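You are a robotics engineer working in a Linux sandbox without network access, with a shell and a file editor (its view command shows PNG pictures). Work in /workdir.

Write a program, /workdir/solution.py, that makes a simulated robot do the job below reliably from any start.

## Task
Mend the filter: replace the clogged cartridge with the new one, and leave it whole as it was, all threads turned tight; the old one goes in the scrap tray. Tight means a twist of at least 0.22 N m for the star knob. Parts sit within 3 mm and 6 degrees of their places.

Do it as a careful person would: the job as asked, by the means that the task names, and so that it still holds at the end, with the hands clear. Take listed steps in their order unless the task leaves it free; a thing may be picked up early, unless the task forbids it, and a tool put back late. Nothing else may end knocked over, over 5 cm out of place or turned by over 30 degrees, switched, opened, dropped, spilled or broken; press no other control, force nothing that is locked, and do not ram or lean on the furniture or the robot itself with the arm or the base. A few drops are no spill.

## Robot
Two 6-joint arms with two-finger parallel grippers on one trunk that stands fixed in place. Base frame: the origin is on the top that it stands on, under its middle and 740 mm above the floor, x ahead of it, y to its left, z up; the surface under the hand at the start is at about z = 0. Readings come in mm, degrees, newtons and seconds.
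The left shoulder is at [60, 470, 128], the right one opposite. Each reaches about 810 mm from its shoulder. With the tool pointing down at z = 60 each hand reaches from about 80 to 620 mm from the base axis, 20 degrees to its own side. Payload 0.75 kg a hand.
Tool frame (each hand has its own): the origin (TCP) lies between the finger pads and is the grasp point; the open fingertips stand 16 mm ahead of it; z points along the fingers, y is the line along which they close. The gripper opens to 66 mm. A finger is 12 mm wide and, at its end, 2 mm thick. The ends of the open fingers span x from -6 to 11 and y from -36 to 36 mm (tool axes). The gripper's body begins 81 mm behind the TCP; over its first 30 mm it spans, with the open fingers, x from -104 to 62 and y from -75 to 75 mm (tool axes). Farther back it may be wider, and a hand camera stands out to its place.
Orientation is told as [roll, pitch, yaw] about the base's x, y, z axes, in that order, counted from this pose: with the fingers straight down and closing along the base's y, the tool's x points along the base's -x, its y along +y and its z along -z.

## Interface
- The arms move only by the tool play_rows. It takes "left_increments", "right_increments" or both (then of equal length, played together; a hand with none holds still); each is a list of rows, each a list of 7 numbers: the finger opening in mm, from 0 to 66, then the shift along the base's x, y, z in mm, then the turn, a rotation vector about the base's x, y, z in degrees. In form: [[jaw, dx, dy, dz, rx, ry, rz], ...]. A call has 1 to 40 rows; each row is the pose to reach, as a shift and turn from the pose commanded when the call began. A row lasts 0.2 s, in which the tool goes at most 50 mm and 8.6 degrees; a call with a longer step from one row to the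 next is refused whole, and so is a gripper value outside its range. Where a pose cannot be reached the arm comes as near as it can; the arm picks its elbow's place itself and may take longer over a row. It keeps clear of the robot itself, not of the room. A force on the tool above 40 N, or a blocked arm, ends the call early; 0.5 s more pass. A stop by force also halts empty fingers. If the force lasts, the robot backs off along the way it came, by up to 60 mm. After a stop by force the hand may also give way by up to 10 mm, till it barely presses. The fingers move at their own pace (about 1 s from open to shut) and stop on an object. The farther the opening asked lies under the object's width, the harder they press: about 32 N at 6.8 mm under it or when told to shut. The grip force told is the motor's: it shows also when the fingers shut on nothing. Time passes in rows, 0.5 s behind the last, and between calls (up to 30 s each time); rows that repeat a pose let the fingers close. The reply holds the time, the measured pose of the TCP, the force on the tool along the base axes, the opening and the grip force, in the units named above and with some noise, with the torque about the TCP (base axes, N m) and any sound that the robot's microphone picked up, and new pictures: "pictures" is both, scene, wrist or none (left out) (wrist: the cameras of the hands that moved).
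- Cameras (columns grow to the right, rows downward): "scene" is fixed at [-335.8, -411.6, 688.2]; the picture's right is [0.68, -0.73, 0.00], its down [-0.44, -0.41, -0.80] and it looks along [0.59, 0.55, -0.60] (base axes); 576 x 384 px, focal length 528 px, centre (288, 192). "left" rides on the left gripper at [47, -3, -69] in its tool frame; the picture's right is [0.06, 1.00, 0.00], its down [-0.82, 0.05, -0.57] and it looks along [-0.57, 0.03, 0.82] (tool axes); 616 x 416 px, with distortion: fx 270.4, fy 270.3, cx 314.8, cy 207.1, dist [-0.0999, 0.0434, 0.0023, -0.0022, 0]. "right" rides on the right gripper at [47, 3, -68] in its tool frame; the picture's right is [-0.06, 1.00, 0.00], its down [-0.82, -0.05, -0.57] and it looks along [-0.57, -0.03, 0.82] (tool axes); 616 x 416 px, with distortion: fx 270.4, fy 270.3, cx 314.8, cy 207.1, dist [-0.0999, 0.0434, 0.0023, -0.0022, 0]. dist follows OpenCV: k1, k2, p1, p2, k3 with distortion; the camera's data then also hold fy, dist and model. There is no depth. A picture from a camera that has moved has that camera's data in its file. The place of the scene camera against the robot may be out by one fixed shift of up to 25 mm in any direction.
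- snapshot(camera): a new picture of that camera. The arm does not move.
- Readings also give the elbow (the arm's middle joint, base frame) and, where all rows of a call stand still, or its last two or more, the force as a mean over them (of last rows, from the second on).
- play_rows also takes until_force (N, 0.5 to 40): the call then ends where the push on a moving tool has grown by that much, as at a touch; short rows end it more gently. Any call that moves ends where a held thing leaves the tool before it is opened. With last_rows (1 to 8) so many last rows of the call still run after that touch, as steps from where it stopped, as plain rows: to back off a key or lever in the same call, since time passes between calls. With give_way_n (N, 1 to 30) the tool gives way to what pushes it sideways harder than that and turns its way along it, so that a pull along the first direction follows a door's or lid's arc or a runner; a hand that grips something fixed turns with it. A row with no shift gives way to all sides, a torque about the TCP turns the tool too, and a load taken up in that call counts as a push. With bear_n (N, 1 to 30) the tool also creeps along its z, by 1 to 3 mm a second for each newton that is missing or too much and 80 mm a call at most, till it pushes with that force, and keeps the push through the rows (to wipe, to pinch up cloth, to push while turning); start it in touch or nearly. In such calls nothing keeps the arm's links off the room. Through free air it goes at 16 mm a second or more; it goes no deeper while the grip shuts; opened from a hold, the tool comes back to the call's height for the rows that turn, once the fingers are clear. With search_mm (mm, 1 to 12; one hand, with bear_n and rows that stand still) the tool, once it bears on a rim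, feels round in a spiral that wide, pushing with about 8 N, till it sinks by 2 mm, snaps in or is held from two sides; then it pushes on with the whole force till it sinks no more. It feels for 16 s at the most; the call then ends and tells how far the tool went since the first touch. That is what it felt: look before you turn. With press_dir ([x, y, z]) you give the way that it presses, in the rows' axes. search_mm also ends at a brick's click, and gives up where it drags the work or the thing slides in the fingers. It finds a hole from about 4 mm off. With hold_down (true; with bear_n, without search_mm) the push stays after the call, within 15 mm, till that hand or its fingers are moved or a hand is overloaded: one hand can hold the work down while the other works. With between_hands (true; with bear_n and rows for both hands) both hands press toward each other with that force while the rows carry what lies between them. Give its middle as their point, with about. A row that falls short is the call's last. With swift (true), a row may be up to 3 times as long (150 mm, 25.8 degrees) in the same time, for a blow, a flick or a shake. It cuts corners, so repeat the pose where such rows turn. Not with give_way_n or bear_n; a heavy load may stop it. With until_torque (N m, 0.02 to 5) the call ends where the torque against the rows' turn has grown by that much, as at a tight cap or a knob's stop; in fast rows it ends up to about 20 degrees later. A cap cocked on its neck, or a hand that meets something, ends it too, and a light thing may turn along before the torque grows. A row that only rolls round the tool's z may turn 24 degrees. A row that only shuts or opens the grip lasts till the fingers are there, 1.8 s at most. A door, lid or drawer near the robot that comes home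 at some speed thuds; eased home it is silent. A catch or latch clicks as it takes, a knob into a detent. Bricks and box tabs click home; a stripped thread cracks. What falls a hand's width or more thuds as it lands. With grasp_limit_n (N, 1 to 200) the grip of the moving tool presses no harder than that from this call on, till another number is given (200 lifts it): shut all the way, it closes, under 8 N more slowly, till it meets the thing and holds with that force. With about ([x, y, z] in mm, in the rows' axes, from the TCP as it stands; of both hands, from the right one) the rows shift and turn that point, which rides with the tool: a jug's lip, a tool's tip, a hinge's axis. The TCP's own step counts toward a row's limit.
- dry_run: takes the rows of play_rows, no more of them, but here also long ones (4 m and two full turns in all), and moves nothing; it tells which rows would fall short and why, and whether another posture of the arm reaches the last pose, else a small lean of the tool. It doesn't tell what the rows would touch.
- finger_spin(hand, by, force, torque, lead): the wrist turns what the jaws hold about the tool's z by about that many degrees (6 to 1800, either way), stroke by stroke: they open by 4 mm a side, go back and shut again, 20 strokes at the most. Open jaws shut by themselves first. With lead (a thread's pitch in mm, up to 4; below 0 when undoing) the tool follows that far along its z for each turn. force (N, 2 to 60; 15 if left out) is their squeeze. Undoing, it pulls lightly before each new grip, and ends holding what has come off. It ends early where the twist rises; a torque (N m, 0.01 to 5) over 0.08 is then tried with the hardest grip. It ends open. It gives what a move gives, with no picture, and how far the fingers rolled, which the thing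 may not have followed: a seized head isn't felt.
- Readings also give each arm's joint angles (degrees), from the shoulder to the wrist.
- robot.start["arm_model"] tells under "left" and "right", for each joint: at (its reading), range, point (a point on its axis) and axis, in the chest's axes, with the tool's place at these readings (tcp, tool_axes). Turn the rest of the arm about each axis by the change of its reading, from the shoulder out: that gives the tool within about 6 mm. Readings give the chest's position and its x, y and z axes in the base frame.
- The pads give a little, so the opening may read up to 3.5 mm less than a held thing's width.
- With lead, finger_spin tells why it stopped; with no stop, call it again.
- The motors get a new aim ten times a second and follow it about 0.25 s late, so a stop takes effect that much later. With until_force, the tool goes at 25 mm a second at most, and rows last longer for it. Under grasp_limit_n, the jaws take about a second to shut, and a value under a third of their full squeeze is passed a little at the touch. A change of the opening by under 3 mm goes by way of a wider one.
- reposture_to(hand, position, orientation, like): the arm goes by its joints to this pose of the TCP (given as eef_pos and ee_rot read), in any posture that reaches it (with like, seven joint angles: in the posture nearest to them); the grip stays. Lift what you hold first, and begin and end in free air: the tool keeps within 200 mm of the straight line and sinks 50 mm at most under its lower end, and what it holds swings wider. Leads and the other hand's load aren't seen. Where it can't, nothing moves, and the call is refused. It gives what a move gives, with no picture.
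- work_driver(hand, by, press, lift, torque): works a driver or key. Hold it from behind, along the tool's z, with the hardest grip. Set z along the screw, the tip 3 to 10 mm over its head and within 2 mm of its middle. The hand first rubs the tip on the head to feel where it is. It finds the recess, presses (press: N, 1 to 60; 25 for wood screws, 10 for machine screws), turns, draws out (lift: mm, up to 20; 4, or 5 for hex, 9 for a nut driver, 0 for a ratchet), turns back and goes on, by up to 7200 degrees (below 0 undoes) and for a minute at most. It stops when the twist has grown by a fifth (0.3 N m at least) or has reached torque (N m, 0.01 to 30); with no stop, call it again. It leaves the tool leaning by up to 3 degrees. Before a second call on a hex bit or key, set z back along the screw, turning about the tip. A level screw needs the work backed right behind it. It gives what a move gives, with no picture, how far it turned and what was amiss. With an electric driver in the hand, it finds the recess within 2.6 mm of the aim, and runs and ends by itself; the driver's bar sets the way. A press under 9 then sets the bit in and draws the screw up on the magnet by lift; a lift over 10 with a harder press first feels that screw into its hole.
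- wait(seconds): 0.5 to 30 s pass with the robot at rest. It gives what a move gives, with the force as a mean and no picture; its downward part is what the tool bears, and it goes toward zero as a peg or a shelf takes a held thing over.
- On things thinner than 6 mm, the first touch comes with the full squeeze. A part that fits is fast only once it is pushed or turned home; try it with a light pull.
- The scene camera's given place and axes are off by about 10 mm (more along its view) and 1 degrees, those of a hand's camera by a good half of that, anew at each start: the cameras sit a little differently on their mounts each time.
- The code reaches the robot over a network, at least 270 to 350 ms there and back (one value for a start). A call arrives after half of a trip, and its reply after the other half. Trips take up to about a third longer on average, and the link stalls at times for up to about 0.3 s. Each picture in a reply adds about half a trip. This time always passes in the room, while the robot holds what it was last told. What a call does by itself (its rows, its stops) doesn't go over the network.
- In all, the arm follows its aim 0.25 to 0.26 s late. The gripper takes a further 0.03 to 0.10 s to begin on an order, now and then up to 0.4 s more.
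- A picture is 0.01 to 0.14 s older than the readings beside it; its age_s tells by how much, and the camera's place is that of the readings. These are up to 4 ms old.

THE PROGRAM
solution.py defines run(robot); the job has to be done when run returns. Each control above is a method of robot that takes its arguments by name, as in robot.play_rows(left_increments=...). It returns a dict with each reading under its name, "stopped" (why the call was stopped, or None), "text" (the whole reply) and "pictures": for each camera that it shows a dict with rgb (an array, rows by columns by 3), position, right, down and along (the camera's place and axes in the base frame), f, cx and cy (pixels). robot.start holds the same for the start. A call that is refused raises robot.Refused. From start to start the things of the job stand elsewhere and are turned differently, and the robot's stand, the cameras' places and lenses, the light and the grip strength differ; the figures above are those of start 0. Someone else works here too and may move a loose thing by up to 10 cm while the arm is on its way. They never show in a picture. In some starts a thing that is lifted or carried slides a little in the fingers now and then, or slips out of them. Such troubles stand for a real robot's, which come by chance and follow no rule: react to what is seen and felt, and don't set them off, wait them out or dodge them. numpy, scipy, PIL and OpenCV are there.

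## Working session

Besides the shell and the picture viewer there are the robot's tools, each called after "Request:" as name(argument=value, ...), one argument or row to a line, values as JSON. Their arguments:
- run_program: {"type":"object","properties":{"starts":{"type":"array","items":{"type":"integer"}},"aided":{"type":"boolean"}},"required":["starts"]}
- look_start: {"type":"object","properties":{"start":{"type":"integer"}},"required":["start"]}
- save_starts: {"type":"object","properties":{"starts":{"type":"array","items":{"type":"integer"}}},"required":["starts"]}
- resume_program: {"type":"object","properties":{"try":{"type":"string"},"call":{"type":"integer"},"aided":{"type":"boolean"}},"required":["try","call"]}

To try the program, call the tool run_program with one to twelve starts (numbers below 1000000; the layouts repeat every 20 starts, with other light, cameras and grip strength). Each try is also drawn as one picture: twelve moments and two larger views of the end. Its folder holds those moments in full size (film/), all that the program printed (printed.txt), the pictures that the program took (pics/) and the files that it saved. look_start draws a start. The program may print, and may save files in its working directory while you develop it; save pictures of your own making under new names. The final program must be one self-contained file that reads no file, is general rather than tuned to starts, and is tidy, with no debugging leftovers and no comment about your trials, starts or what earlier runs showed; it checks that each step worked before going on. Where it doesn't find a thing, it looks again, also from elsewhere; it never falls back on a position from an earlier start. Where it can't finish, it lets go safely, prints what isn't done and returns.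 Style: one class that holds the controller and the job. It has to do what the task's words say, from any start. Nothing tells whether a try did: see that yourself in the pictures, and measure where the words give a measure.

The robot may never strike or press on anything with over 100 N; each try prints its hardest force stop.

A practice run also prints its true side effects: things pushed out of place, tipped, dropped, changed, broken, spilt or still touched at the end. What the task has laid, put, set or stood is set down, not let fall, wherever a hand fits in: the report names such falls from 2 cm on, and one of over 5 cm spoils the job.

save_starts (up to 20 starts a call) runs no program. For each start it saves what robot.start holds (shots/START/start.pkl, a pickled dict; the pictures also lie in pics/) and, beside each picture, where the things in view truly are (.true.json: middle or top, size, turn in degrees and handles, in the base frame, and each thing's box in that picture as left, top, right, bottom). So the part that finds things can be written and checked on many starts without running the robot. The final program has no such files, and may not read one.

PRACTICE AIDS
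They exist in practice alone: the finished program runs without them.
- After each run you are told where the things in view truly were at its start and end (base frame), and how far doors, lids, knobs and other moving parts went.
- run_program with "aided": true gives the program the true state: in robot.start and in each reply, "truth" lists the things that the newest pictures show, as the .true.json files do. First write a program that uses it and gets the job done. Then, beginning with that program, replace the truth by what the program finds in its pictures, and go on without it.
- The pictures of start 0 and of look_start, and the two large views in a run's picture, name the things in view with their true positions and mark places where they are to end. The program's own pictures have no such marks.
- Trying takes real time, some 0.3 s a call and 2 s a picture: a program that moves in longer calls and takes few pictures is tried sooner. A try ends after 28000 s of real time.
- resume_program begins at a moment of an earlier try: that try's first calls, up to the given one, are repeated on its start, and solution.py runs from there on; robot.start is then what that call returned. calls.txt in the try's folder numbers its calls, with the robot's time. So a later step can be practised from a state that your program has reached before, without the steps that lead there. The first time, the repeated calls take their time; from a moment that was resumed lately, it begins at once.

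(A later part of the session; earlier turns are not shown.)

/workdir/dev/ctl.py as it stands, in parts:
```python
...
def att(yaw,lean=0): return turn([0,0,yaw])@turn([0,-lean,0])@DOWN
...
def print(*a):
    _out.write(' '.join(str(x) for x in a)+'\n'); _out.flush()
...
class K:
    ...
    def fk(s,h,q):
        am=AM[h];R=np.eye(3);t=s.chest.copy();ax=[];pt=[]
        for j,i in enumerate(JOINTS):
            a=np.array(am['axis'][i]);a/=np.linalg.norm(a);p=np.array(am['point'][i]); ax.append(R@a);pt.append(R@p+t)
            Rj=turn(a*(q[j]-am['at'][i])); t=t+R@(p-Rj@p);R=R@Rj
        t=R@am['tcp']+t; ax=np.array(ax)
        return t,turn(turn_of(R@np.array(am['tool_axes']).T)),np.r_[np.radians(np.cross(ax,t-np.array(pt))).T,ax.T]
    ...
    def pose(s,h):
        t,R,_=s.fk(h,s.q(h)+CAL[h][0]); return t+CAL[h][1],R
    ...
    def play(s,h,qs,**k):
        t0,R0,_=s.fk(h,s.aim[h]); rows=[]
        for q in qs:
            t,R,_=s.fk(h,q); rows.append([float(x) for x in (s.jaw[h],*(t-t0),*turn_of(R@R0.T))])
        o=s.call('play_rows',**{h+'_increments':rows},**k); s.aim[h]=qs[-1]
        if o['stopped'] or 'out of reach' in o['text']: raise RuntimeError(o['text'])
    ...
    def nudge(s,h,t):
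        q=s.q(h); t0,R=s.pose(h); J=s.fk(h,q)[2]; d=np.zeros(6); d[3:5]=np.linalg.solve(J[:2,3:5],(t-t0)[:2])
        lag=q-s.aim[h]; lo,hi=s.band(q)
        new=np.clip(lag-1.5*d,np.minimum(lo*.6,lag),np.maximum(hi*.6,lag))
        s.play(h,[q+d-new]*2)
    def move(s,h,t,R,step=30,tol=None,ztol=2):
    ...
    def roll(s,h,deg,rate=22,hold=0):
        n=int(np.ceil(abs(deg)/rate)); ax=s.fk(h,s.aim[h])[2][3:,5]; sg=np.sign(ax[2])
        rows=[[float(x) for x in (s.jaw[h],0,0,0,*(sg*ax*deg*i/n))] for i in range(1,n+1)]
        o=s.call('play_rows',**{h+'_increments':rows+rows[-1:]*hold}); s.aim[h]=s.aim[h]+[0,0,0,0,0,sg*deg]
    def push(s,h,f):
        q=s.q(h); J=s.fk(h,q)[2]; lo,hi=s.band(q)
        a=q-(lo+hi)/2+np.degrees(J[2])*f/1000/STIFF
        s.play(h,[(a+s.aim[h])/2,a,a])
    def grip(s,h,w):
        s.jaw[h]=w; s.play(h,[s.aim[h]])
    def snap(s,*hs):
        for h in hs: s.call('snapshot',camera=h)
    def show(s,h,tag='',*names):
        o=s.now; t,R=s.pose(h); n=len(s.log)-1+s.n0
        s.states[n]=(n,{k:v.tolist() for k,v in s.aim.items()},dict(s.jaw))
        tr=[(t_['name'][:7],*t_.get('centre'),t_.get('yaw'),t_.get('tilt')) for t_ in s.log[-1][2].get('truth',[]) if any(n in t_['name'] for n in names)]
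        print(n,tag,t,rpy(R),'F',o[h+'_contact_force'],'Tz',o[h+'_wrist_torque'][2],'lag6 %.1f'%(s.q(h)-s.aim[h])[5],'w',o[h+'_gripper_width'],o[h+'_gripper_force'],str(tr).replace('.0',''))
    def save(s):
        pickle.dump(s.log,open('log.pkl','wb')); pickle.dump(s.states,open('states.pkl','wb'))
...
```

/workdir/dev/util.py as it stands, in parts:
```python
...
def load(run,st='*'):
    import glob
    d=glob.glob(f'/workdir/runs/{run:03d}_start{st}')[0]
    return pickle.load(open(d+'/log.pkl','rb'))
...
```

```bash
cd /workdir/dev && grep -v "err" ../runs/009_start0/out.txt | cut -c1-220
```

```text
222 shut [ 331.3 -528.8   62.5] [ 0.1  0.4 -9.9] F [1.2, 0.3, 3.1] Tz 0.03 lag6 -0.3 w 38.8 31.4 [('filter ', 332, -527, 33, -168, 0)]
227 over 7.0 [247.9 -50.9 231.4] [ 0.2  0.2 66. ] F [-2.6, -6.3, -4.4] Tz -0.03 lag6 0.1 w 38.8 31.7 [('filter ', 248, -49, 203, -92, 1), ('oil fil', 241, -51, 78, -90, 0)]
233 down to 175 [247.9 -51.  179.4] [-0.2 -0.4 66.1] F [2.8, 5.3, 5.2] Tz 0.0 lag6 0.1 w 38.8 32.3 [('filter ', 249, -50, 151, -92, 1), ('oil fil', 241, -51, 78, -90, 0)]
240 over 5.0 [246.3 -50.9 198.8] [-0.2  0.4 66.1] F [-1.0, -1.5, -1.3] Tz -0.02 lag6 0.1 w 38.8 32.3 [('filter ', 247, -50, 170, -92, 1), ('oil fil', 241, -51, 78, -90, 0)]
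247 down to 170 [242.4 -50.7 174.1] [ 0.2 -0.4 66.2] F [-0.8, 4.5, 5.0] Tz 0.01 lag6 0.3 w 38.8 32.0 [('filter ', 243, -50, 146, -92, 1), ('oil fil', 241, -51, 78, -90, 0)]
250 over 3.5 [244.4 -51.6 198.6] [-0.2  0.4 66. ] F [-3.0, -8.1, -4.7] Tz 0.02 lag6 0.1 w 38.8 32.2 [('filter ', 245, -51, 170, -92, 1), ('oil fil', 241, -51, 78, -90, 0)]
257 down to 170 [242.1 -50.8 174.1] [ 0.1 -0.2 66.2] F [0.8, 4.5, 4.3] Tz -0.05 lag6 0.2 w 38.8 32.6 [('filter ', 243, -50, 146, -92, 0), ('oil fil', 241, -51, 78, -90, 0)]
261 over 2.5 [243.  -51.  201.2] [ 0.1 -0.1 66. ] F [-3.4, -7.0, -4.4] Tz -0.03 lag6 -0.1 w 38.8 32.1 [('filter ', 244, -50, 173, -92, 1), ('oil fil', 241, -51, 78, -90, 0)]
274 down to 140 [241.4 -50.8 139.5] [ 0.   0.4 66.2] F [0.8, 3.4, 1.0] Tz -0.02 lag6 0.2 w 38.8 32.0 [('filter ', 242, -50, 111, -92, 1), ('oil fil', 241, -51, 78, -90, 0)]
278 down [240.5 -51.5 171.1] [ 0.1 -0.  66. ] F [1.5, 5.2, 0.9] Tz 0.01 lag6 0.2 w 38.8 32.2 [('filter ', 241, -51, 143, -92, 0), ('oil fil', 241, -51, 78, -90, 0)]
279 down [240.9 -52.1 147.9] [-0.   0.2 65.9] F [-0.5, 1.3, 1.2] Tz -0.03 lag6 0.2 w 38.8 32.6 [('filter ', 242, -51, 119, -93, 1), ('oil fil', 241, -51, 78, -90, 0)]
280 down [240.5 -51.8 139.9] [-0.1  0.4 66.1] F [0.8, 0.8, 1.9] Tz 0.01 lag6 0.1 w 38.8 32.2 [('filter ', 241, -51, 111, -92, 1), ('oil fil', 241, -51, 78, -90, 0)]
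281 down [240.7 -51.6 137.8] [ 0.1  0.  66.1] F [0.5, 2.3, 9.6] Tz 0.0 lag6 -0.2 w 38.8 32.0 [('filter ', 241, -51, 110, -93, 0), ('oil fil', 241, -51, 78, -90, 0)]
286 left [241.8 -51.5 213. ] [-0.2 -0.3 65.9] F [-2.0, -5.4, -3.8] Tz 0.02 lag6 -0.1 w 59.5 0.1 [('filter ', 241, -51, 110, -93, 0), ('oil fil', 241, -51, 78, -90, 0)]
292 shut [ 302.6 -429.    24.6] [ 0.2 -0.1 10.1] F [1.5, -0.6, 3.6] Tz 0.01 lag6 -0.1 w 36.9 31.8 [('star kn', 302, -428, 15, -20, 0)]
297 over 5.0 [246.  -51.5 191.7] [ 0.2  0.  65.9] F [-2.9, -5.6, -2.7] Tz 0.02 lag6 0.2 w 36.9 32.0 [('star kn', 246, -51, 183, 36, 0), ('oil fil', 241, -51, 78, -90, 0)]
298 down to 177 [246.2 -51.4 180.1] [ 0.1  0.  66.1] F [0.5, 1.0, 13.5] Tz 0.03 lag6 0.0 w 36.9 32.0 [('star kn', 247, -51, 171, 36, 0), ('oil fil', 241, -51, 78, -90, 0)]
301 over 3.5 [244.7 -50.9 192.4] [-0.3  0.3 65.9] F [-1.4, -5.8, -2.1] Tz 0.01 lag6 0.1 w 36.9 31.3 [('star kn', 245, -50, 183, 36, 1), ('oil fil', 241, -51, 78, -90, 0)]
302 down to 177 [244.3 -51.1 180.2] [ 0.1 -0.4 66.1] F [1.3, 5.4, 8.2] Tz -0.04 lag6 0.0 w 36.9 32.1 [('star kn', 245, -51, 171, 36, 1), ('oil fil', 241, -51, 78, -90, 0)]
312 over 2.5 [243.3 -51.1 192.4] [-0.2  0.3 65.8] F [-1.9, -4.8, -3.4] Tz 0.01 lag6 0.2 w 36.9 31.6 [('star kn', 244, -51, 183, 36, 1), ('oil fil', 241, -51, 78, -90, 0)]
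313 down to 177 [241.7 -50.6 177.1] [ 0.4  0.3 66.1] F [1.3, 3.5, 2.1] Tz -0.02 lag6 0.1 w 36.9 32.4 [('star kn', 242, -50, 168, 36, 0), ('oil fil', 241, -51, 78, -90, 0)]
314 down to 172 [240.4 -51.  173.4] [ 0.2 -0.  66.1] F [1.0, 6.5, 6.3] Tz 0.03 lag6 0.0 w 36.9 32.4 [('star kn', 241, -50, 165, 36, 0), ('oil fil', 241, -51, 78, -90, 0)]
323 over 1.5 [242.7 -50.7 192. ] [-0.   0.3 65.8] F [-1.4, -1.7, -0.8] Tz 0.04 lag6 0.2 w 36.9 32.3 [('star kn', 243, -50, 183, 36, 1), ('oil fil', 241, -52, 78, -90, 0)]
324 down to 177 [242.5 -50.6 180.4] [ 0.1 -0.2 66. ] F [2.9, 6.1, 6.2] Tz -0.02 lag6 0.1 w 36.9 32.3 [('star kn', 243, -50, 171, 36, 1), ('oil fil', 241, -52, 78, -90, 0)]
329 over 0.0 [240.8 -50.7 192.8] [ 0.1 -0.1 65.8] F [1.7, 4.4, 1.9] Tz -0.02 lag6 0.3 w 36.9 32.4 [('star kn', 241, -50, 184, 36, 1), ('oil fil', 241, -52, 78, -90, 0)]
330 down to 177 [240.9 -51.8 179. ] [ 0.1 -0.2 66.2] F [1.6, 3.8, 7.7] Tz -0.04 lag6 -0.1 w 36.9 31.8 [('star kn', 241, -51, 170, 36, 1), ('oil fil', 241, -52, 78, -90, 0)]
331 down to 172 [240.6 -52.1 178.6] [-0.1 -0.5 66. ] F [-3.5, -4.9, 12.4] Tz 0.02 lag6 -0.1 w 36.9 31.5 [('star kn', 241, -52, 169, 36, 2), ('oil fil', 241, -52, 78, -90, 0)]
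```

```bash
cd /workdir/dev; ST=$(python -c "
import pickle; print(pickle.load(open('../runs/009_start0/states.pkl','rb'))[331])") && cat > wig.py <<EOF
def wiggle(b,h,amp,n=8):
    q=b.aim[h].copy(); J=b.fk(h,q)[2]; qs=[]
    for a in np.arange(n+1)*2*np.pi/n:
        d=np.zeros(6); d[3:5]=np.linalg.solve(J[:2,3:5],amp*np.array([np.cos(a),np.sin(a)])); qs.append(q+d)
    b.play(h,qs+[q])
EOF
cat > e9.py <<EOF
def run(robot):
    b=K(robot,state=$ST); h='right'; L='left'; A=att(66); c=np.array([241,-52.3])
    try:
        for amp in (4,8,12):
            wiggle(b,h,amp); b.show(h,'wig %d'%amp,'knob','bowl')
            if b.pose(h)[0][2]<176: break
        for off in [(2,0),(0,2),(-2,0),(0,-2),(3.5,0),(0,3.5),(-3.5,0),(0,-5),(0,0)]:
            b.move(h,[*(c+off),190],A,step=6,tol=.6); b.show(h,'over %s'%(off,),'knob','bowl')
            b.move(h,[*(c+off),175],A,step=5); b.show(h,'  down','knob','bowl')
            for amp in (4,8,12,16):
                if b.pose(h)[0][2]<177: break
                wiggle(b,h,amp); b.show(h,'  wig %d'%amp,'knob','bowl')
        b.move(h,[*c,172],A,step=5); b.show(h,'  seat','knob','bowl')
        b.roll(h,114); b.show(h,'ccw','knob')
        for k in range(9):
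            b.roll(h,-240); b.show(h,'turn','knob','bowl')
            b.grip(h,52); b.roll(h,240)
            t=np.array([*c,173-.83*(k+1)]); b.show(h,'back','knob')
            if abs(b.pose(h)[0][2]-t[2])>2.5: b.move(h,t,att(180),tol=.7)
            elif np.hypot(*(b.pose(h)[0]-t)[:2])>1: b.nudge(h,t)
            b.grip(h,0); b.show(h,'shut','knob')
        for k in range(12):
            b.roll(h,-20); b.show(h,'fine','knob','bowl')
            if abs((b.q(h)-b.aim[h])[5])>2: break
    finally:
        b.save()
EOF
cat ctl.py wig.py e9.py > ../solution.py
```

```text
(no output)
```

Request:
resume_program(
  try="009_start0",
  call=331,
  aided=true,
)

```text
start 0: the program ran to its end; ended at 773 s after 108 calls; force stops 0; side effects: none; picture: runs/010_start0/film.png
truly, at the start (base frame, mm): new cartridge middle [225.0, -269.0, 45.0], turned -105.0 degrees; filter cover middle [240.0, -50.0, 110.0], turned -90.0 degrees; star knob middle [240.0, -50.0, 157.0], turned -90.0 degrees; filter scrap top [150.0, 224.0, 4.0], turned -55.0 degrees; oil filter bowl middle [240.0, -50.0, 78.0], turned -90.0 degrees; scrap tray middle [150.0, 224.0, 18.0], turned -55.0 degrees; oil filter leaflet middle [535.0, -46.0, 133.0], turned -102.0 degrees
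truly, at the end (base frame, mm): new cartridge middle [253.0, -30.0, 67.0], turned -94.0 degrees; filter cover middle [254.0, -29.0, 110.0], turned -94.0 degrees; star knob middle [448.0, -241.0, 18.0], turned -173.0 degrees; clogged cartridge middle [150.0, 223.0, 49.0], turned -89.0 degrees; filter scrap top [150.0, 224.0, 4.0], turned -55.0 degrees; oil filter bowl middle [253.0, -29.0, 78.0], turned -89.0 degrees; scrap tray middle [150.0, 224.0, 18.0], turned -55.0 degrees; oil filter leaflet middle [535.0, -46.0, 133.0], turned -102.0 degrees
```

```bash
cd /workdir/dev && grep -v "err" $(ls -d ../runs/*|tail -1)/out.txt | cut -c1-200
```

```text
332 wig 4 [239.9 -52.5 176.5] [-0.4 -0.1 65.9] F [-0.2, -0.9, 13.6] Tz -0.04 lag6 0.2 w 36.9 31.9 [('star kn', 240, -53, 164, 36, 0), ('oil fil', 240, -53, 78, -90, 0)]
333 wig 8 [239.8 -51.9 174.8] [-0.8 -0.2 66.2] F [-1.2, -1.3, 13.4] Tz 0.01 lag6 0.1 w 36.9 32.0 [('star kn', 240, -53, 165, 35, 0), ('oil fil', 240, -53, 78, -90, 0)]
335 over (2, 0) [243.5 -52.1 188.8] [ 0.1  0.3 65.8] F [0.3, 1.4, -3.4] Tz 0.03 lag6 0.0 w 36.9 32.2 [('star kn', 243, -53, 178, 35, 1), ('oil fil', 240, -53, 78, -90, 0)]
336   down [242.9 -53.  181.4] [ 0.2 -0.8 66. ] F [2.1, 7.4, 6.0] Tz -0.04 lag6 0.0 w 36.9 31.9 [('star kn', 243, -54, 171, 35, 2), ('oil fil', 240, -53, 78, -90, 0)]
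337   wig 4 [240.3 -53.7 181.2] [-0.5 -0.7 66.4] F [0.8, 1.5, 0.6] Tz -0.01 lag6 0.2 w 36.9 32.1 [('star kn', 240, -55, 171, 36, 2), ('oil fil', 240, -53, 78, -90, 0)]
338   wig 8 [242.9 -54.4 181.5] [-0.5 -0.9 66.2] F [1.5, 4.8, 2.3] Tz 0.02 lag6 0.1 w 36.9 32.3 [('star kn', 243, -56, 171, 36, 1), ('oil fil', 240, -53, 78, -90, 0)]
339   wig 12 [243.  -53.4 182. ] [-0.4 -1.2 66.2] F [1.7, 1.4, 1.0] Tz 0.02 lag6 0.1 w 36.9 32.3 [('star kn', 243, -55, 171, 36, 0), ('oil fil', 240, -53, 78, -90, 0)]
340   wig 16 [242.  -54.1 181.7] [-0.2 -0.9 66.3] F [-0.4, -1.8, -1.7] Tz 0.0 lag6 -0.0 w 36.9 32.7 [('star kn', 242, -55, 171, 36, 1), ('oil fil', 240, -53, 78, -90, 0)]
341 over (0, 2) [240.4 -50.2 190.3] [-0.   0.2 66.1] F [-2.9, -7.0, -3.0] Tz 0.01 lag6 -0.2 w 36.9 31.8 [('star kn', 240, -52, 180, 36, 2), ('oil fil', 240, -53, 78, -90, 0)]
342   down [240.4 -51.2 175.7] [ 0.1  0.4 66. ] F [0.0, 0.0, 2.3] Tz -0.04 lag6 -0.2 w 36.9 31.8 [('star kn', 240, -53, 165, 35, 3), ('oil fil', 240, -53, 78, -90, 0)]
343 over (-2, 0) [238.9 -52.5 190.2] [ 0.  -0.  66.1] F [0.7, 1.2, -3.6] Tz 0.01 lag6 -0.2 w 36.9 32.2 [('star kn', 239, -54, 180, 36, 1), ('oil fil', 238, -56, 78, -90, 0)]
344   down [238.4 -54.  180.1] [-0.2 -0.5 65.8] F [1.1, 1.3, 5.0] Tz 0.01 lag6 0.1 w 36.9 32.1 [('star kn', 238, -55, 170, 36, 2), ('oil fil', 238, -56, 78, -90, 0)]
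345   wig 4 [237.9 -53.8 179.9] [-0.5 -0.5 66.2] F [-0.9, -2.0, 0.3] Tz 0.0 lag6 -0.1 w 36.9 32.1 [('star kn', 238, -55, 169, 36, 1), ('oil fil', 238, -56, 78, -90, 0)]
346   wig 8 [239.  -52.5 181.7] [-0.4 -1.  66. ] F [-0.1, 0.5, 2.0] Tz 0.02 lag6 0.1 w 36.9 31.7 [('star kn', 239, -55, 171, 36, 8), ('oil fil', 238, -56, 78, -90, 0)]
347   wig 12 [234.4 -54.2 183.1] [-0.2 -0.5 66.3] F [-2.2, -4.3, 8.8] Tz -0.03 lag6 0.1 w 36.9 32.3 [('star kn', 233, -59, 174, 33, 28), ('oil fil', 238, -56, 78, -90, 0)]
348   wig 16 [248.9 -58.2 180. ] [-1.2 -0.8 65.2] F [1.9, -2.8, 1.3] Tz 0.07 lag6 -0.2 w 36.9 31.9 [('star kn', 247, -63, 168, 30, 32), ('oil fil', 238, -56, 78, -90, 0)]
353 over (0, -2) [241.4 -53.9 190.5] [-0.3  0.3 66.2] F [-2.0, -5.5, -2.3] Tz -0.01 lag6 0.0 w 36.9 32.0 [('star kn', 239, -59, 178, 31, 33), ('oil fil', 238, -56, 78, -90, 0)]
354   down [240.7 -54.2 186.9] [ 0.1 -1.5 65.7] F [2.4, 4.1, 12.5] Tz 0.0 lag6 0.2 w 36.9 31.7 [('star kn', 239, -59, 175, 31, 31), ('oil fil', 238, -56, 78, -90, 0)]
355   wig 4 [242.1 -57.7 184.3] [-0.2 -0.8 65.6] F [1.1, 0.9, 7.3] Tz 0.02 lag6 0.1 w 36.9 31.8 [('star kn', 240, -63, 172, 31, 32), ('oil fil', 238, -56, 78, -90, 0)]
356   wig 8 [241.7 -56.8 181.7] [-0.3 -0.7 65.7] F [-1.5, -3.0, -0.6] Tz 0.03 lag6 0.1 w 36.9 32.2 [('star kn', 239, -63, 170, 27, 44), ('oil fil', 238, -56, 78, -90, 0)]
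357   wig 12 [242.2 -57.3 181.2] [ 0.  -0.8 65.5] F [-1.2, -2.1, -1.1] Tz 0.03 lag6 0.1 w 36.9 32.0 [('star kn', 240, -63, 170, 27, 44), ('oil fil', 238, -56, 78, -90, 0)]
358   wig 16 [241.5 -55.1 182.1] [ 0.1 -1.2 65.7] F [0.2, -1.3, 0.5] Tz -0.01 lag6 0.1 w 36.9 31.9 [('star kn', 239, -61, 171, 27, 43), ('oil fil', 238, -56, 78, -90, 0)]
359 over (3.5, 0) [244.2 -52.1 189.8] [ 0.  -0.1 65.9] F [-3.0, -6.5, -3.4] Tz 0.06 lag6 0.3 w 36.9 32.0 [('star kn', 242, -58, 179, 27, 44), ('oil fil', 238, -56, 78, -90, 0)]
360   down [245.6 -55.1 180.5] [-0.1 -0.2 65.8] F [-0.2, -3.8, 13.4] Tz 0.0 lag6 0.1 w 36.9 31.8 [('star kn', 243, -61, 170, 26, 45), ('oil fil', 238, -56, 78, -90, 0)]
361   wig 4 [252.2 -56.4 172.8] [-0.8  0.2 65.6] F [1.3, -3.9, 1.9] Tz 0.02 lag6 -0.2 w 36.9 32.1 [('star kn', 250, -63, 162, 24, 48), ('oil fil', 238, -56, 78, -90, 0)]
364 over (0, 3.5) [240.9 -49.3 190.1] [-0.3  0.3 66. ] F [-2.0, -6.2, -2.8] Tz 0.02 lag6 0.0 w 36.9 31.7 [('star kn', 239, -56, 180, 25, 48), ('oil fil', 238, -56, 78, -90, 0)]
365   down [240.3 -51.2 182.9] [ 0.  -0.6 65.8] F [-0.3, -2.3, 15.1] Tz -0.05 lag6 0.3 w 36.9 31.6 [('star kn', 238, -57, 172, 25, 48), ('oil fil', 238, -56, 78, -90, 0)]
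366   wig 4 [240.1 -52.  178.9] [ 0.   0.1 66. ] F [-1.9, -4.1, 11.0] Tz -0.01 lag6 0.1 w 36.9 32.1 [('star kn', 237, -59, 169, 21, 55), ('oil fil', 238, -56, 78, -90, 0)]
367   wig 8 [246.1 -52.7 175.7] [-0.4 -0.1 65.7] F [0.5, -2.0, 5.5] Tz 0.01 lag6 -0.2 w 36.9 31.8 [('star kn', 243, -60, 168, 12, 64), ('oil fil', 238, -56, 78, -90, 0)]
369 over (-3.5, 0) [237.7 -52.6 191.9] [-0.4 -0.1 65.9] F [1.3, 1.5, -2.3] Tz 0.04 lag6 0.1 w 36.9 32.3 [('star kn', 235, -60, 184, 13, 64), ('oil fil', 238, -56, 78, -90, 0)]
370   down [237.  -51.2 177.2] [ 0.  -0.5 65.9] F [3.3, 8.3, 3.8] Tz -0.02 lag6 0.4 w 36.9 32.0 [('star kn', 234, -59, 169, 13, 64), ('oil fil', 238, -56, 78, -90, 0)]
371   wig 4 [236.2 -51.1 177.1] [ 0.1 -0.8 66.2] F [3.4, 7.7, 3.1] Tz 0.03 lag6 0.0 w 36.9 32.1 [('star kn', 233, -58, 169, 14, 63), ('oil fil', 238, -56, 78, -90, 0)]
372   wig 8 [238.2 -53.2 176.7] [-0.2 -0.5 66.1] F [2.9, 5.6, 2.2] Tz 0.03 lag6 0.1 w 36.9 32.0 [('star kn', 235, -60, 168, 18, 59), ('oil fil', 238, -56, 78, -90, 0)]
375 over (0, -5) [240.6 -57.7 191.5] [ 0.1  0.3 66. ] F [0.2, 1.8, -1.9] Tz -0.06 lag6 0.1 w 36.9 32.2 [('star kn', 238, -65, 183, 18, 59), ('oil fil', 238, -56, 78, -90, 0)]
376   down [242.4 -56.2 177.7] [-0.3 -0.7 65.9] F [4.7, 9.5, 4.4] Tz -0.01 lag6 0.3 w 36.9 31.8 [('star kn', 240, -63, 169, 18, 59), ('oil fil', 238, -56, 78, -90, 0)]
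377   wig 4 [242.3 -55.7 177. ] [-0.2 -1.  66. ] F [2.2, 7.9, 3.3] Tz -0.01 lag6 0.1 w 36.9 32.0 [('star kn', 240, -63, 168, 18, 58), ('oil fil', 238, -56, 78, -90, 0)]
378   wig 8 [242.5 -58.5 176.7] [-0.4 -0.4 66. ] F [2.0, 5.0, 1.6] Tz -0.02 lag6 0.1 w 36.9 32.3 [('star kn', 240, -65, 167, 24, 49), ('oil fil', 238, -56, 78, -90, 0)]
379 over (0, 0) [241.  -52.6 189.8] [-0.1 -0.  65.8] F [-2.2, -6.2, -3.4] Tz 0.02 lag6 0.1 w 36.9 31.9 [('star kn', 238, -59, 180, 24, 50), ('oil fil', 238, -56, 78, -90, 0)]
380   down [239.7 -53.5 178.9] [ 0.  -0.4 65.9] F [-0.2, -1.5, 14.5] Tz 0.0 lag6 0.3 w 36.9 32.3 [('star kn', 237, -60, 170, 24, 49), ('oil fil', 238, -56, 78, -90, 0)]
381   wig 4 [240.7 -56.3 176.2] [-0.2  0.6 66.1] F [-2.5, -8.0, 7.2] Tz -0.01 lag6 0.0 w 36.9 31.7 [('star kn', 238, -63, 167, 23, 51), ('oil fil', 238, -56, 78, -90, 0)]
382   seat [241.1 -56.4 176.1] [-0.2  0.7 65.9] F [-1.8, -6.5, 9.5] Tz 0.03 lag6 -0.1 w 36.9 32.3 [('star kn', 238, -63, 167, 23, 51), ('oil fil', 238, -56, 78, -90, 0)]
383 ccw [238.  -50.  175.6] [ -0.9  -0.2 179.8] F [-0.6, -0.6, 5.3] Tz 0.0 lag6 0.3 w 36.9 32.2 [('star kn', 245, -50, 166, 137, 50)]
384 turn [233. -55. 171.] [ -1.1  -0.5 -59.3] F [-6.0, -10.0, 4.0] Tz 0.01 lag6 -0.2 w 36.9 32.5 [('star kn', 229, -50, 162, -103, 54), ('oil fil', 241, -45, 78, -89, 0)]
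   !! 386 {'heard': 'thud'}
386 back [238.9 -52.9 167.1] [  0.5  -0.3 179.6] F [0.0, -0.6, 1.1] Tz 0.02 lag6 0.5 w 52.1 0.0 [('star kn', 454, -253, 23, -148, 29)]
388 shut [241.2 -53.  171. ] [   0.2   -0.1 -179.8] F [0.2, 1.2, -1.1] Tz -0.02 lag6 -0.1 w 0.0 25.2 [('star kn', 448, -241, 18, -173, 55)]
389 turn [242.5 -53.2 173. ] [ -0.   -0.4 -59.6] F [0.4, 0.8, -0.5] Tz -0.01 lag6 -0.3 w 0.0 25.5 [('star kn', 448, -241, 18, -173, 55), ('oil fil', 241, -45, 78, -89, 0)]
391 back [242.2 -52.1 173.9] [ -0.    0.2 179.6] F [-0.3, 0.3, -1.5] Tz 0.06 lag6 0.4 w 52.1 0.1 [('star kn', 448, -241, 18, -173, 55)]
393 shut [238.9 -51.9 169.6] [  -0.    -0.1 -179.8] F [2.1, 6.0, 1.2] Tz -0.02 lag6 0.2 w 0.0 21.1 [('star kn', 448, -241, 18, -173, 55)]
394 turn [238.6 -52.1 169.8] [ -0.2   0.1 -59.4] F [1.7, 3.9, 1.1] Tz 0.0 lag6 -0.3 w 0.0 21.0 [('star kn', 448, -241, 18, -173, 55), ('oil fil', 241, -45, 78, -89, 0)]
396 back [239.  -52.5 170.3] [ -0.   -0.2 179.9] F [0.2, 2.1, 0.6] Tz 0.0 lag6 0.4 w 52.4 0.1 [('star kn', 448, -241, 18, -173, 55)]
398 shut [241.1 -52.3 170.6] [  -0.1    0.4 -179.5] F [1.7, 2.8, -0.6] Tz 0.0 lag6 -0.2 w 0.0 25.1 [('star kn', 448, -241, 18, -173, 55)]
399 turn [241.8 -52.7 170.5] [  0.6  -0.3 -59.3] F [1.6, 2.3, 0.7] Tz -0.03 lag6 -0.4 w 0.0 25.3 [('star kn', 448, -241, 18, -173, 55), ('oil fil', 241, -45, 78, -89, 0)]
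401 back [241.4 -52.8 170.6] [ -0.1   0.5 180. ] F [0.1, 0.7, -0.8] Tz 0.01 lag6 0.3 w 52.1 0.0 [('star kn', 448, -241, 18, -173, 55)]
402 shut [241.7 -52.9 170.7] [  -0.1    0.7 -179.9] F [0.7, 1.6, 0.0] Tz 0.04 lag6 0.3 w 0.0 23.0 [('star kn', 448, -241, 18, -173, 55)]
403 turn [241.  -52.6 171. ] [  0.6  -0.2 -59.2] F [-0.9, -1.5, -0.8] Tz 0.04 lag6 -0.4 w 0.0 22.7 [('star kn', 448, -241, 18, -173, 55), ('oil fil', 241, -45, 78, -89, 0)]
405 back [241.5 -52.5 170.6] [ -0.2   0.6 179.7] F [0.4, -1.6, -2.1] Tz 0.0 lag6 0.6 w 51.8 0.2 [('star kn', 448, -241, 18, -173, 55)]
406 shut [241.5 -53.5 170.8] [   0.     0.6 -179.8] F [-0.4, -2.6, -1.5] Tz 0.01 lag6 0.1 w 0.0 23.6 [('star kn', 448, -241, 18, -173, 55)]
407 turn [241.  -52.9 171.1] [  0.6  -0.2 -59.5] F [-0.8, -1.5, -1.3] Tz -0.01 lag6 -0.1 w 0.0 23.2 [('star kn', 448, -241, 18, -173, 55), ('oil fil', 241, -45, 78, -89, 0)]
409 back [240.9 -52.4 171.4] [ -0.3   0.7 180. ] F [0.2, -0.5, -1.1] Tz -0.02 lag6 0.4 w 52.1 0.1 [('star kn', 448, -241, 18, -173, 55)]
412 shut [242.7 -50.5 169.2] [  -0.6   -0.  -179.8] F [0.1, 0.0, -0.1] Tz 0.01 lag6 -0.3 w 0.0 22.7 [('star kn', 448, -241, 18, -173, 55)]
413 turn [239.  -50.3 166.3] [ -0.1   0.  -59.3] F [-0.8, 2.0, 5.0] Tz 0.04 lag6 -0.3 w 0.0 22.9 [('star kn', 448, -241, 18, -173, 55), ('oil fil', 241, -45, 78, -89, 0)]
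415 back [257.8 -57.4 165.9] [ -0.1   0.6 176.8] F [5.8, 0.4, -1.3] Tz -0.23 lag6 1.5 w 52.4 0.8 [('star kn', 448, -241, 18, -173, 55)]
417 shut [224.9 -45.6 167.6] [  -1.6   -4.7 -179.8] F [-0.1, -3.1, -0.8] Tz 0.0 lag6 -0.2 w 0.0 25.0 [('star kn', 448, -241, 18, -173, 55)]
418 turn [224.6 -47.3 166.4] [ -3.7   3.4 -60.1] F [-1.3, -3.4, -1.0] Tz 0.02 lag6 -0.2 w 0.0 24.9 [('star kn', 448, -241, 18, -173, 55), ('oil fil', 253, -29, 78, -89, 0)]
420 back [225.7 -47.7 166.5] [ -1.   -4.9 179.1] F [-1.1, -2.5, 0.2] Tz -0.02 lag6 0.6 w 52.4 0.1 [('star kn', 448, -241, 18, -173, 55)]
422 shut [239.9 -52.2 164.8] [   0.4   -0.4 -179.9] F [0.0, -0.2, 0.0] Tz 0.02 lag6 0.0 w 0.0 24.5 [('star kn', 448, -241, 18, -173, 55)]
423 turn [241.1 -52.2 164.7] [ -0.4  -0.2 -59.7] F [-0.7, -2.2, -0.8] Tz 0.03 lag6 -0.2 w 0.0 24.8 [('star kn', 448, -241, 18, -173, 55), ('oil fil', 253, -29, 78, -89, 0)]
425 back [257.6 -57.1 166. ] [ -0.    0.5 176.4] F [5.8, 1.4, 1.2] Tz -0.22 lag6 1.8 w 52.1 1.8 [('star kn', 448, -241, 18, -173, 55)]
427 shut [223.7 -45.4 166.2] [ -1.4  -4.8 179.8] F [1.0, 2.2, 0.8] Tz 0.01 lag6 0.2 w 0.0 22.4 [('star kn', 448, -241, 18, -173, 55)]
428 fine [224.  -45.9 166.1] [  0.4  -5.  160.2] F [0.1, 0.3, -0.1] Tz 0.01 lag6 -0.2 w 0.0 22.6 [('star kn', 448, -241, 18, -173, 55), ('oil fil', 253, -29, 78, -89, 0)]
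429 fine [224.2 -45.9 165.6] [  2.1  -4.7 139.9] F [0.4, 2.0, 0.9] Tz 0.0 lag6 -0.1 w 0.0 22.1 [('star kn', 448, -241, 18, -173, 55), ('oil fil', 253, -29, 78, -89, 0)]
430 fine [224.1 -46.6 165.6] [  3.7  -3.5 120.1] F [0.3, 1.1, 0.9] Tz 0.01 lag6 -0.3 w 0.0 22.4 [('star kn', 448, -241, 18, -173, 55), ('oil fil', 253, -29, 78, -89, 0)]
431 fine [224.1 -46.6 165.5] [ 4.7 -2.  99.8] F [-1.1, -3.8, -1.0] Tz 0.02 lag6 -0.0 w 0.0 22.6 [('star kn', 448, -241, 18, -173, 55), ('oil fil', 253, -29, 78, -89, 0)]
432 fine [224.2 -46.7 165.6] [ 5.1 -0.3 80.1] F [-1.6, -4.8, -2.4] Tz 0.0 lag6 -0.2 w 0.0 22.3 [('star kn', 448, -241, 18, -173, 55), ('oil fil', 253, -29, 78, -89, 0)]
433 fine [224.2 -46.6 165.6] [ 4.9  1.4 60.3] F [0.7, -0.6, -0.3] Tz 0.01 lag6 -0.4 w 0.0 22.6 [('star kn', 448, -241, 18, -173, 55), ('oil fil', 253, -29, 78, -89, 0)]
434 fine [224.2 -46.7 165.6] [ 4.   3.  40.3] F [0.1, -0.7, 0.3] Tz 0.01 lag6 -0.3 w 0.0 22.2 [('star kn', 448, -241, 18, -173, 55), ('oil fil', 253, -29, 78, -89, 0)]
435 fine [224.2 -46.7 165.5] [ 2.7  4.2 20. ] F [-0.9, -1.7, -0.7] Tz 0.02 lag6 0.0 w 0.0 22.4 [('star kn', 448, -241, 18, -173, 55), ('oil fil', 253, -29, 78, -89, 0)]
436 fine [224.2 -46.8 165.6] [1.1 4.9 0. ] F [-1.3, -4.2, -0.8] Tz 0.01 lag6 -0.1 w 0.0 22.1 [('star kn', 448, -241, 18, -173, 55), ('oil fil', 253, -29, 78, -89, 0)]
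437 fine [224.2 -46.8 165.6] [ -0.6   5.  -19.8] F [-0.1, -0.3, -0.6] Tz 0.01 lag6 -0.3 w 0.0 22.3 [('star kn', 448, -241, 18, -173, 55), ('oil fil', 253, -29, 78, -89, 0)]
438 fine [224.2 -47.  165.7] [ -2.4   4.4 -40. ] F [-2.4, -4.8, -2.5] Tz -0.01 lag6 -0.2 w 0.0 21.9 [('star kn', 448, -241, 18, -173, 55), ('oil fil', 253, -29, 78, -89, 0)]
439 fine [224.1 -47.1 165.8] [ -3.8   3.3 -60.1] F [-1.1, -5.3, -2.1] Tz -0.01 lag6 -0.1 w 0.0 22.7 [('star kn', 448, -241, 18, -173, 55), ('oil fil', 253, -29, 78, -89, 0)]
```

```bash
cd /workdir/dev; ST=$(python -c "
import pickle; print(pickle.load(open('../runs/009_start0/states.pkl','rb'))[331])") && cat > e10.py <<EOF
def run(robot):
    b=K(robot,state=$ST); h='right'; L='left'; A=att(66); c=np.array([240.7,-52.3])
    lag=lambda:(b.q(h)-b.aim[h])[5]
    def back(deg,z):
        b.grip(h,52); b.roll(h,deg)
        t=np.array([*c,z]); b.show(h,'back','knob')
        if abs(b.pose(h)[0][2]-t[2])>2.5: b.move(h,t,att(180),tol=.7)
        elif np.hypot(*(b.pose(h)[0]-t)[:2])>1: b.nudge(h,t)
        b.snap(h); b.grip(h,0); b.show(h,'shut','knob')
        assert b.now[h+'_gripper_width']>30
    try:
        for k in range(6):
            wiggle(b,h,3); b.show(h,'wig','knob','bowl')
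            if b.pose(h)[0][2]<177: break
            b.move(h,[*c,188],A,step=6,tol=.6); b.move(h,[*c,175],A,step=5); b.show(h,'  down','knob','bowl')
            if b.pose(h)[0][2]<177: break
        b.push(h,-1); b.show(h,'eased','knob','bowl'); b.snap(h)
        b.roll(h,-126); b.show(h,'turn','knob','bowl'); back(240,173)
        for k in range(8):
            b.roll(h,-240); b.show(h,'turn','knob','bowl'); back(240,173-.83*(k+1))
        a=0
        for k in range(60):
            b.roll(h,-10); a+=10; b.show(h,'fine %d'%a,'knob','bowl')
            if abs(lag())>1.2: break
            if a==180: back(180,166); a=0
        for k in range(25):
            b.roll(h,-3); a+=3; b.show(h,'finer %d'%a,'knob','bowl')
            if abs(lag())>12: break
        b.snap(h)
    finally:
        b.save()
EOF
cat ctl.py wig.py e10.py > ../solution.py
```

```text
(no output)
```

Request:
resume_program(
  try="009_start0",
  call=331,
  aided=true,
)

```text
start 0: the program ran to its end; ended at 693 s after 97 calls; force stops 0; side effects: filter knob is still touched; picture: runs/011_start0/film.png
truly, at the start (base frame, mm): new cartridge middle [225.0, -269.0, 45.0], turned -105.0 degrees; filter cover middle [240.0, -50.0, 110.0], turned -90.0 degrees; star knob middle [240.0, -50.0, 157.0], turned -90.0 degrees; filter scrap top [150.0, 224.0, 4.0], turned -55.0 degrees; oil filter bowl middle [240.0, -50.0, 78.0], turned -90.0 degrees; scrap tray middle [150.0, 224.0, 18.0], turned -55.0 degrees; oil filter leaflet middle [535.0, -46.0, 133.0], turned -102.0 degrees
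truly, at the end (base frame, mm): filter cover middle [238.0, -51.0, 110.0], turned -98.0 degrees; star knob middle [237.0, -51.0, 157.0], turned -11.0 degrees; clogged cartridge middle [150.0, 223.0, 49.0], turned -89.0 degrees; filter scrap top [150.0, 224.0, 4.0], turned -55.0 degrees; oil filter bowl middle [237.0, -51.0, 78.0], turned -93.0 degrees; scrap tray middle [150.0, 224.0, 18.0], turned -55.0 degrees; oil filter leaflet middle [535.0, -46.0, 133.0], turned -102.0 degrees
```

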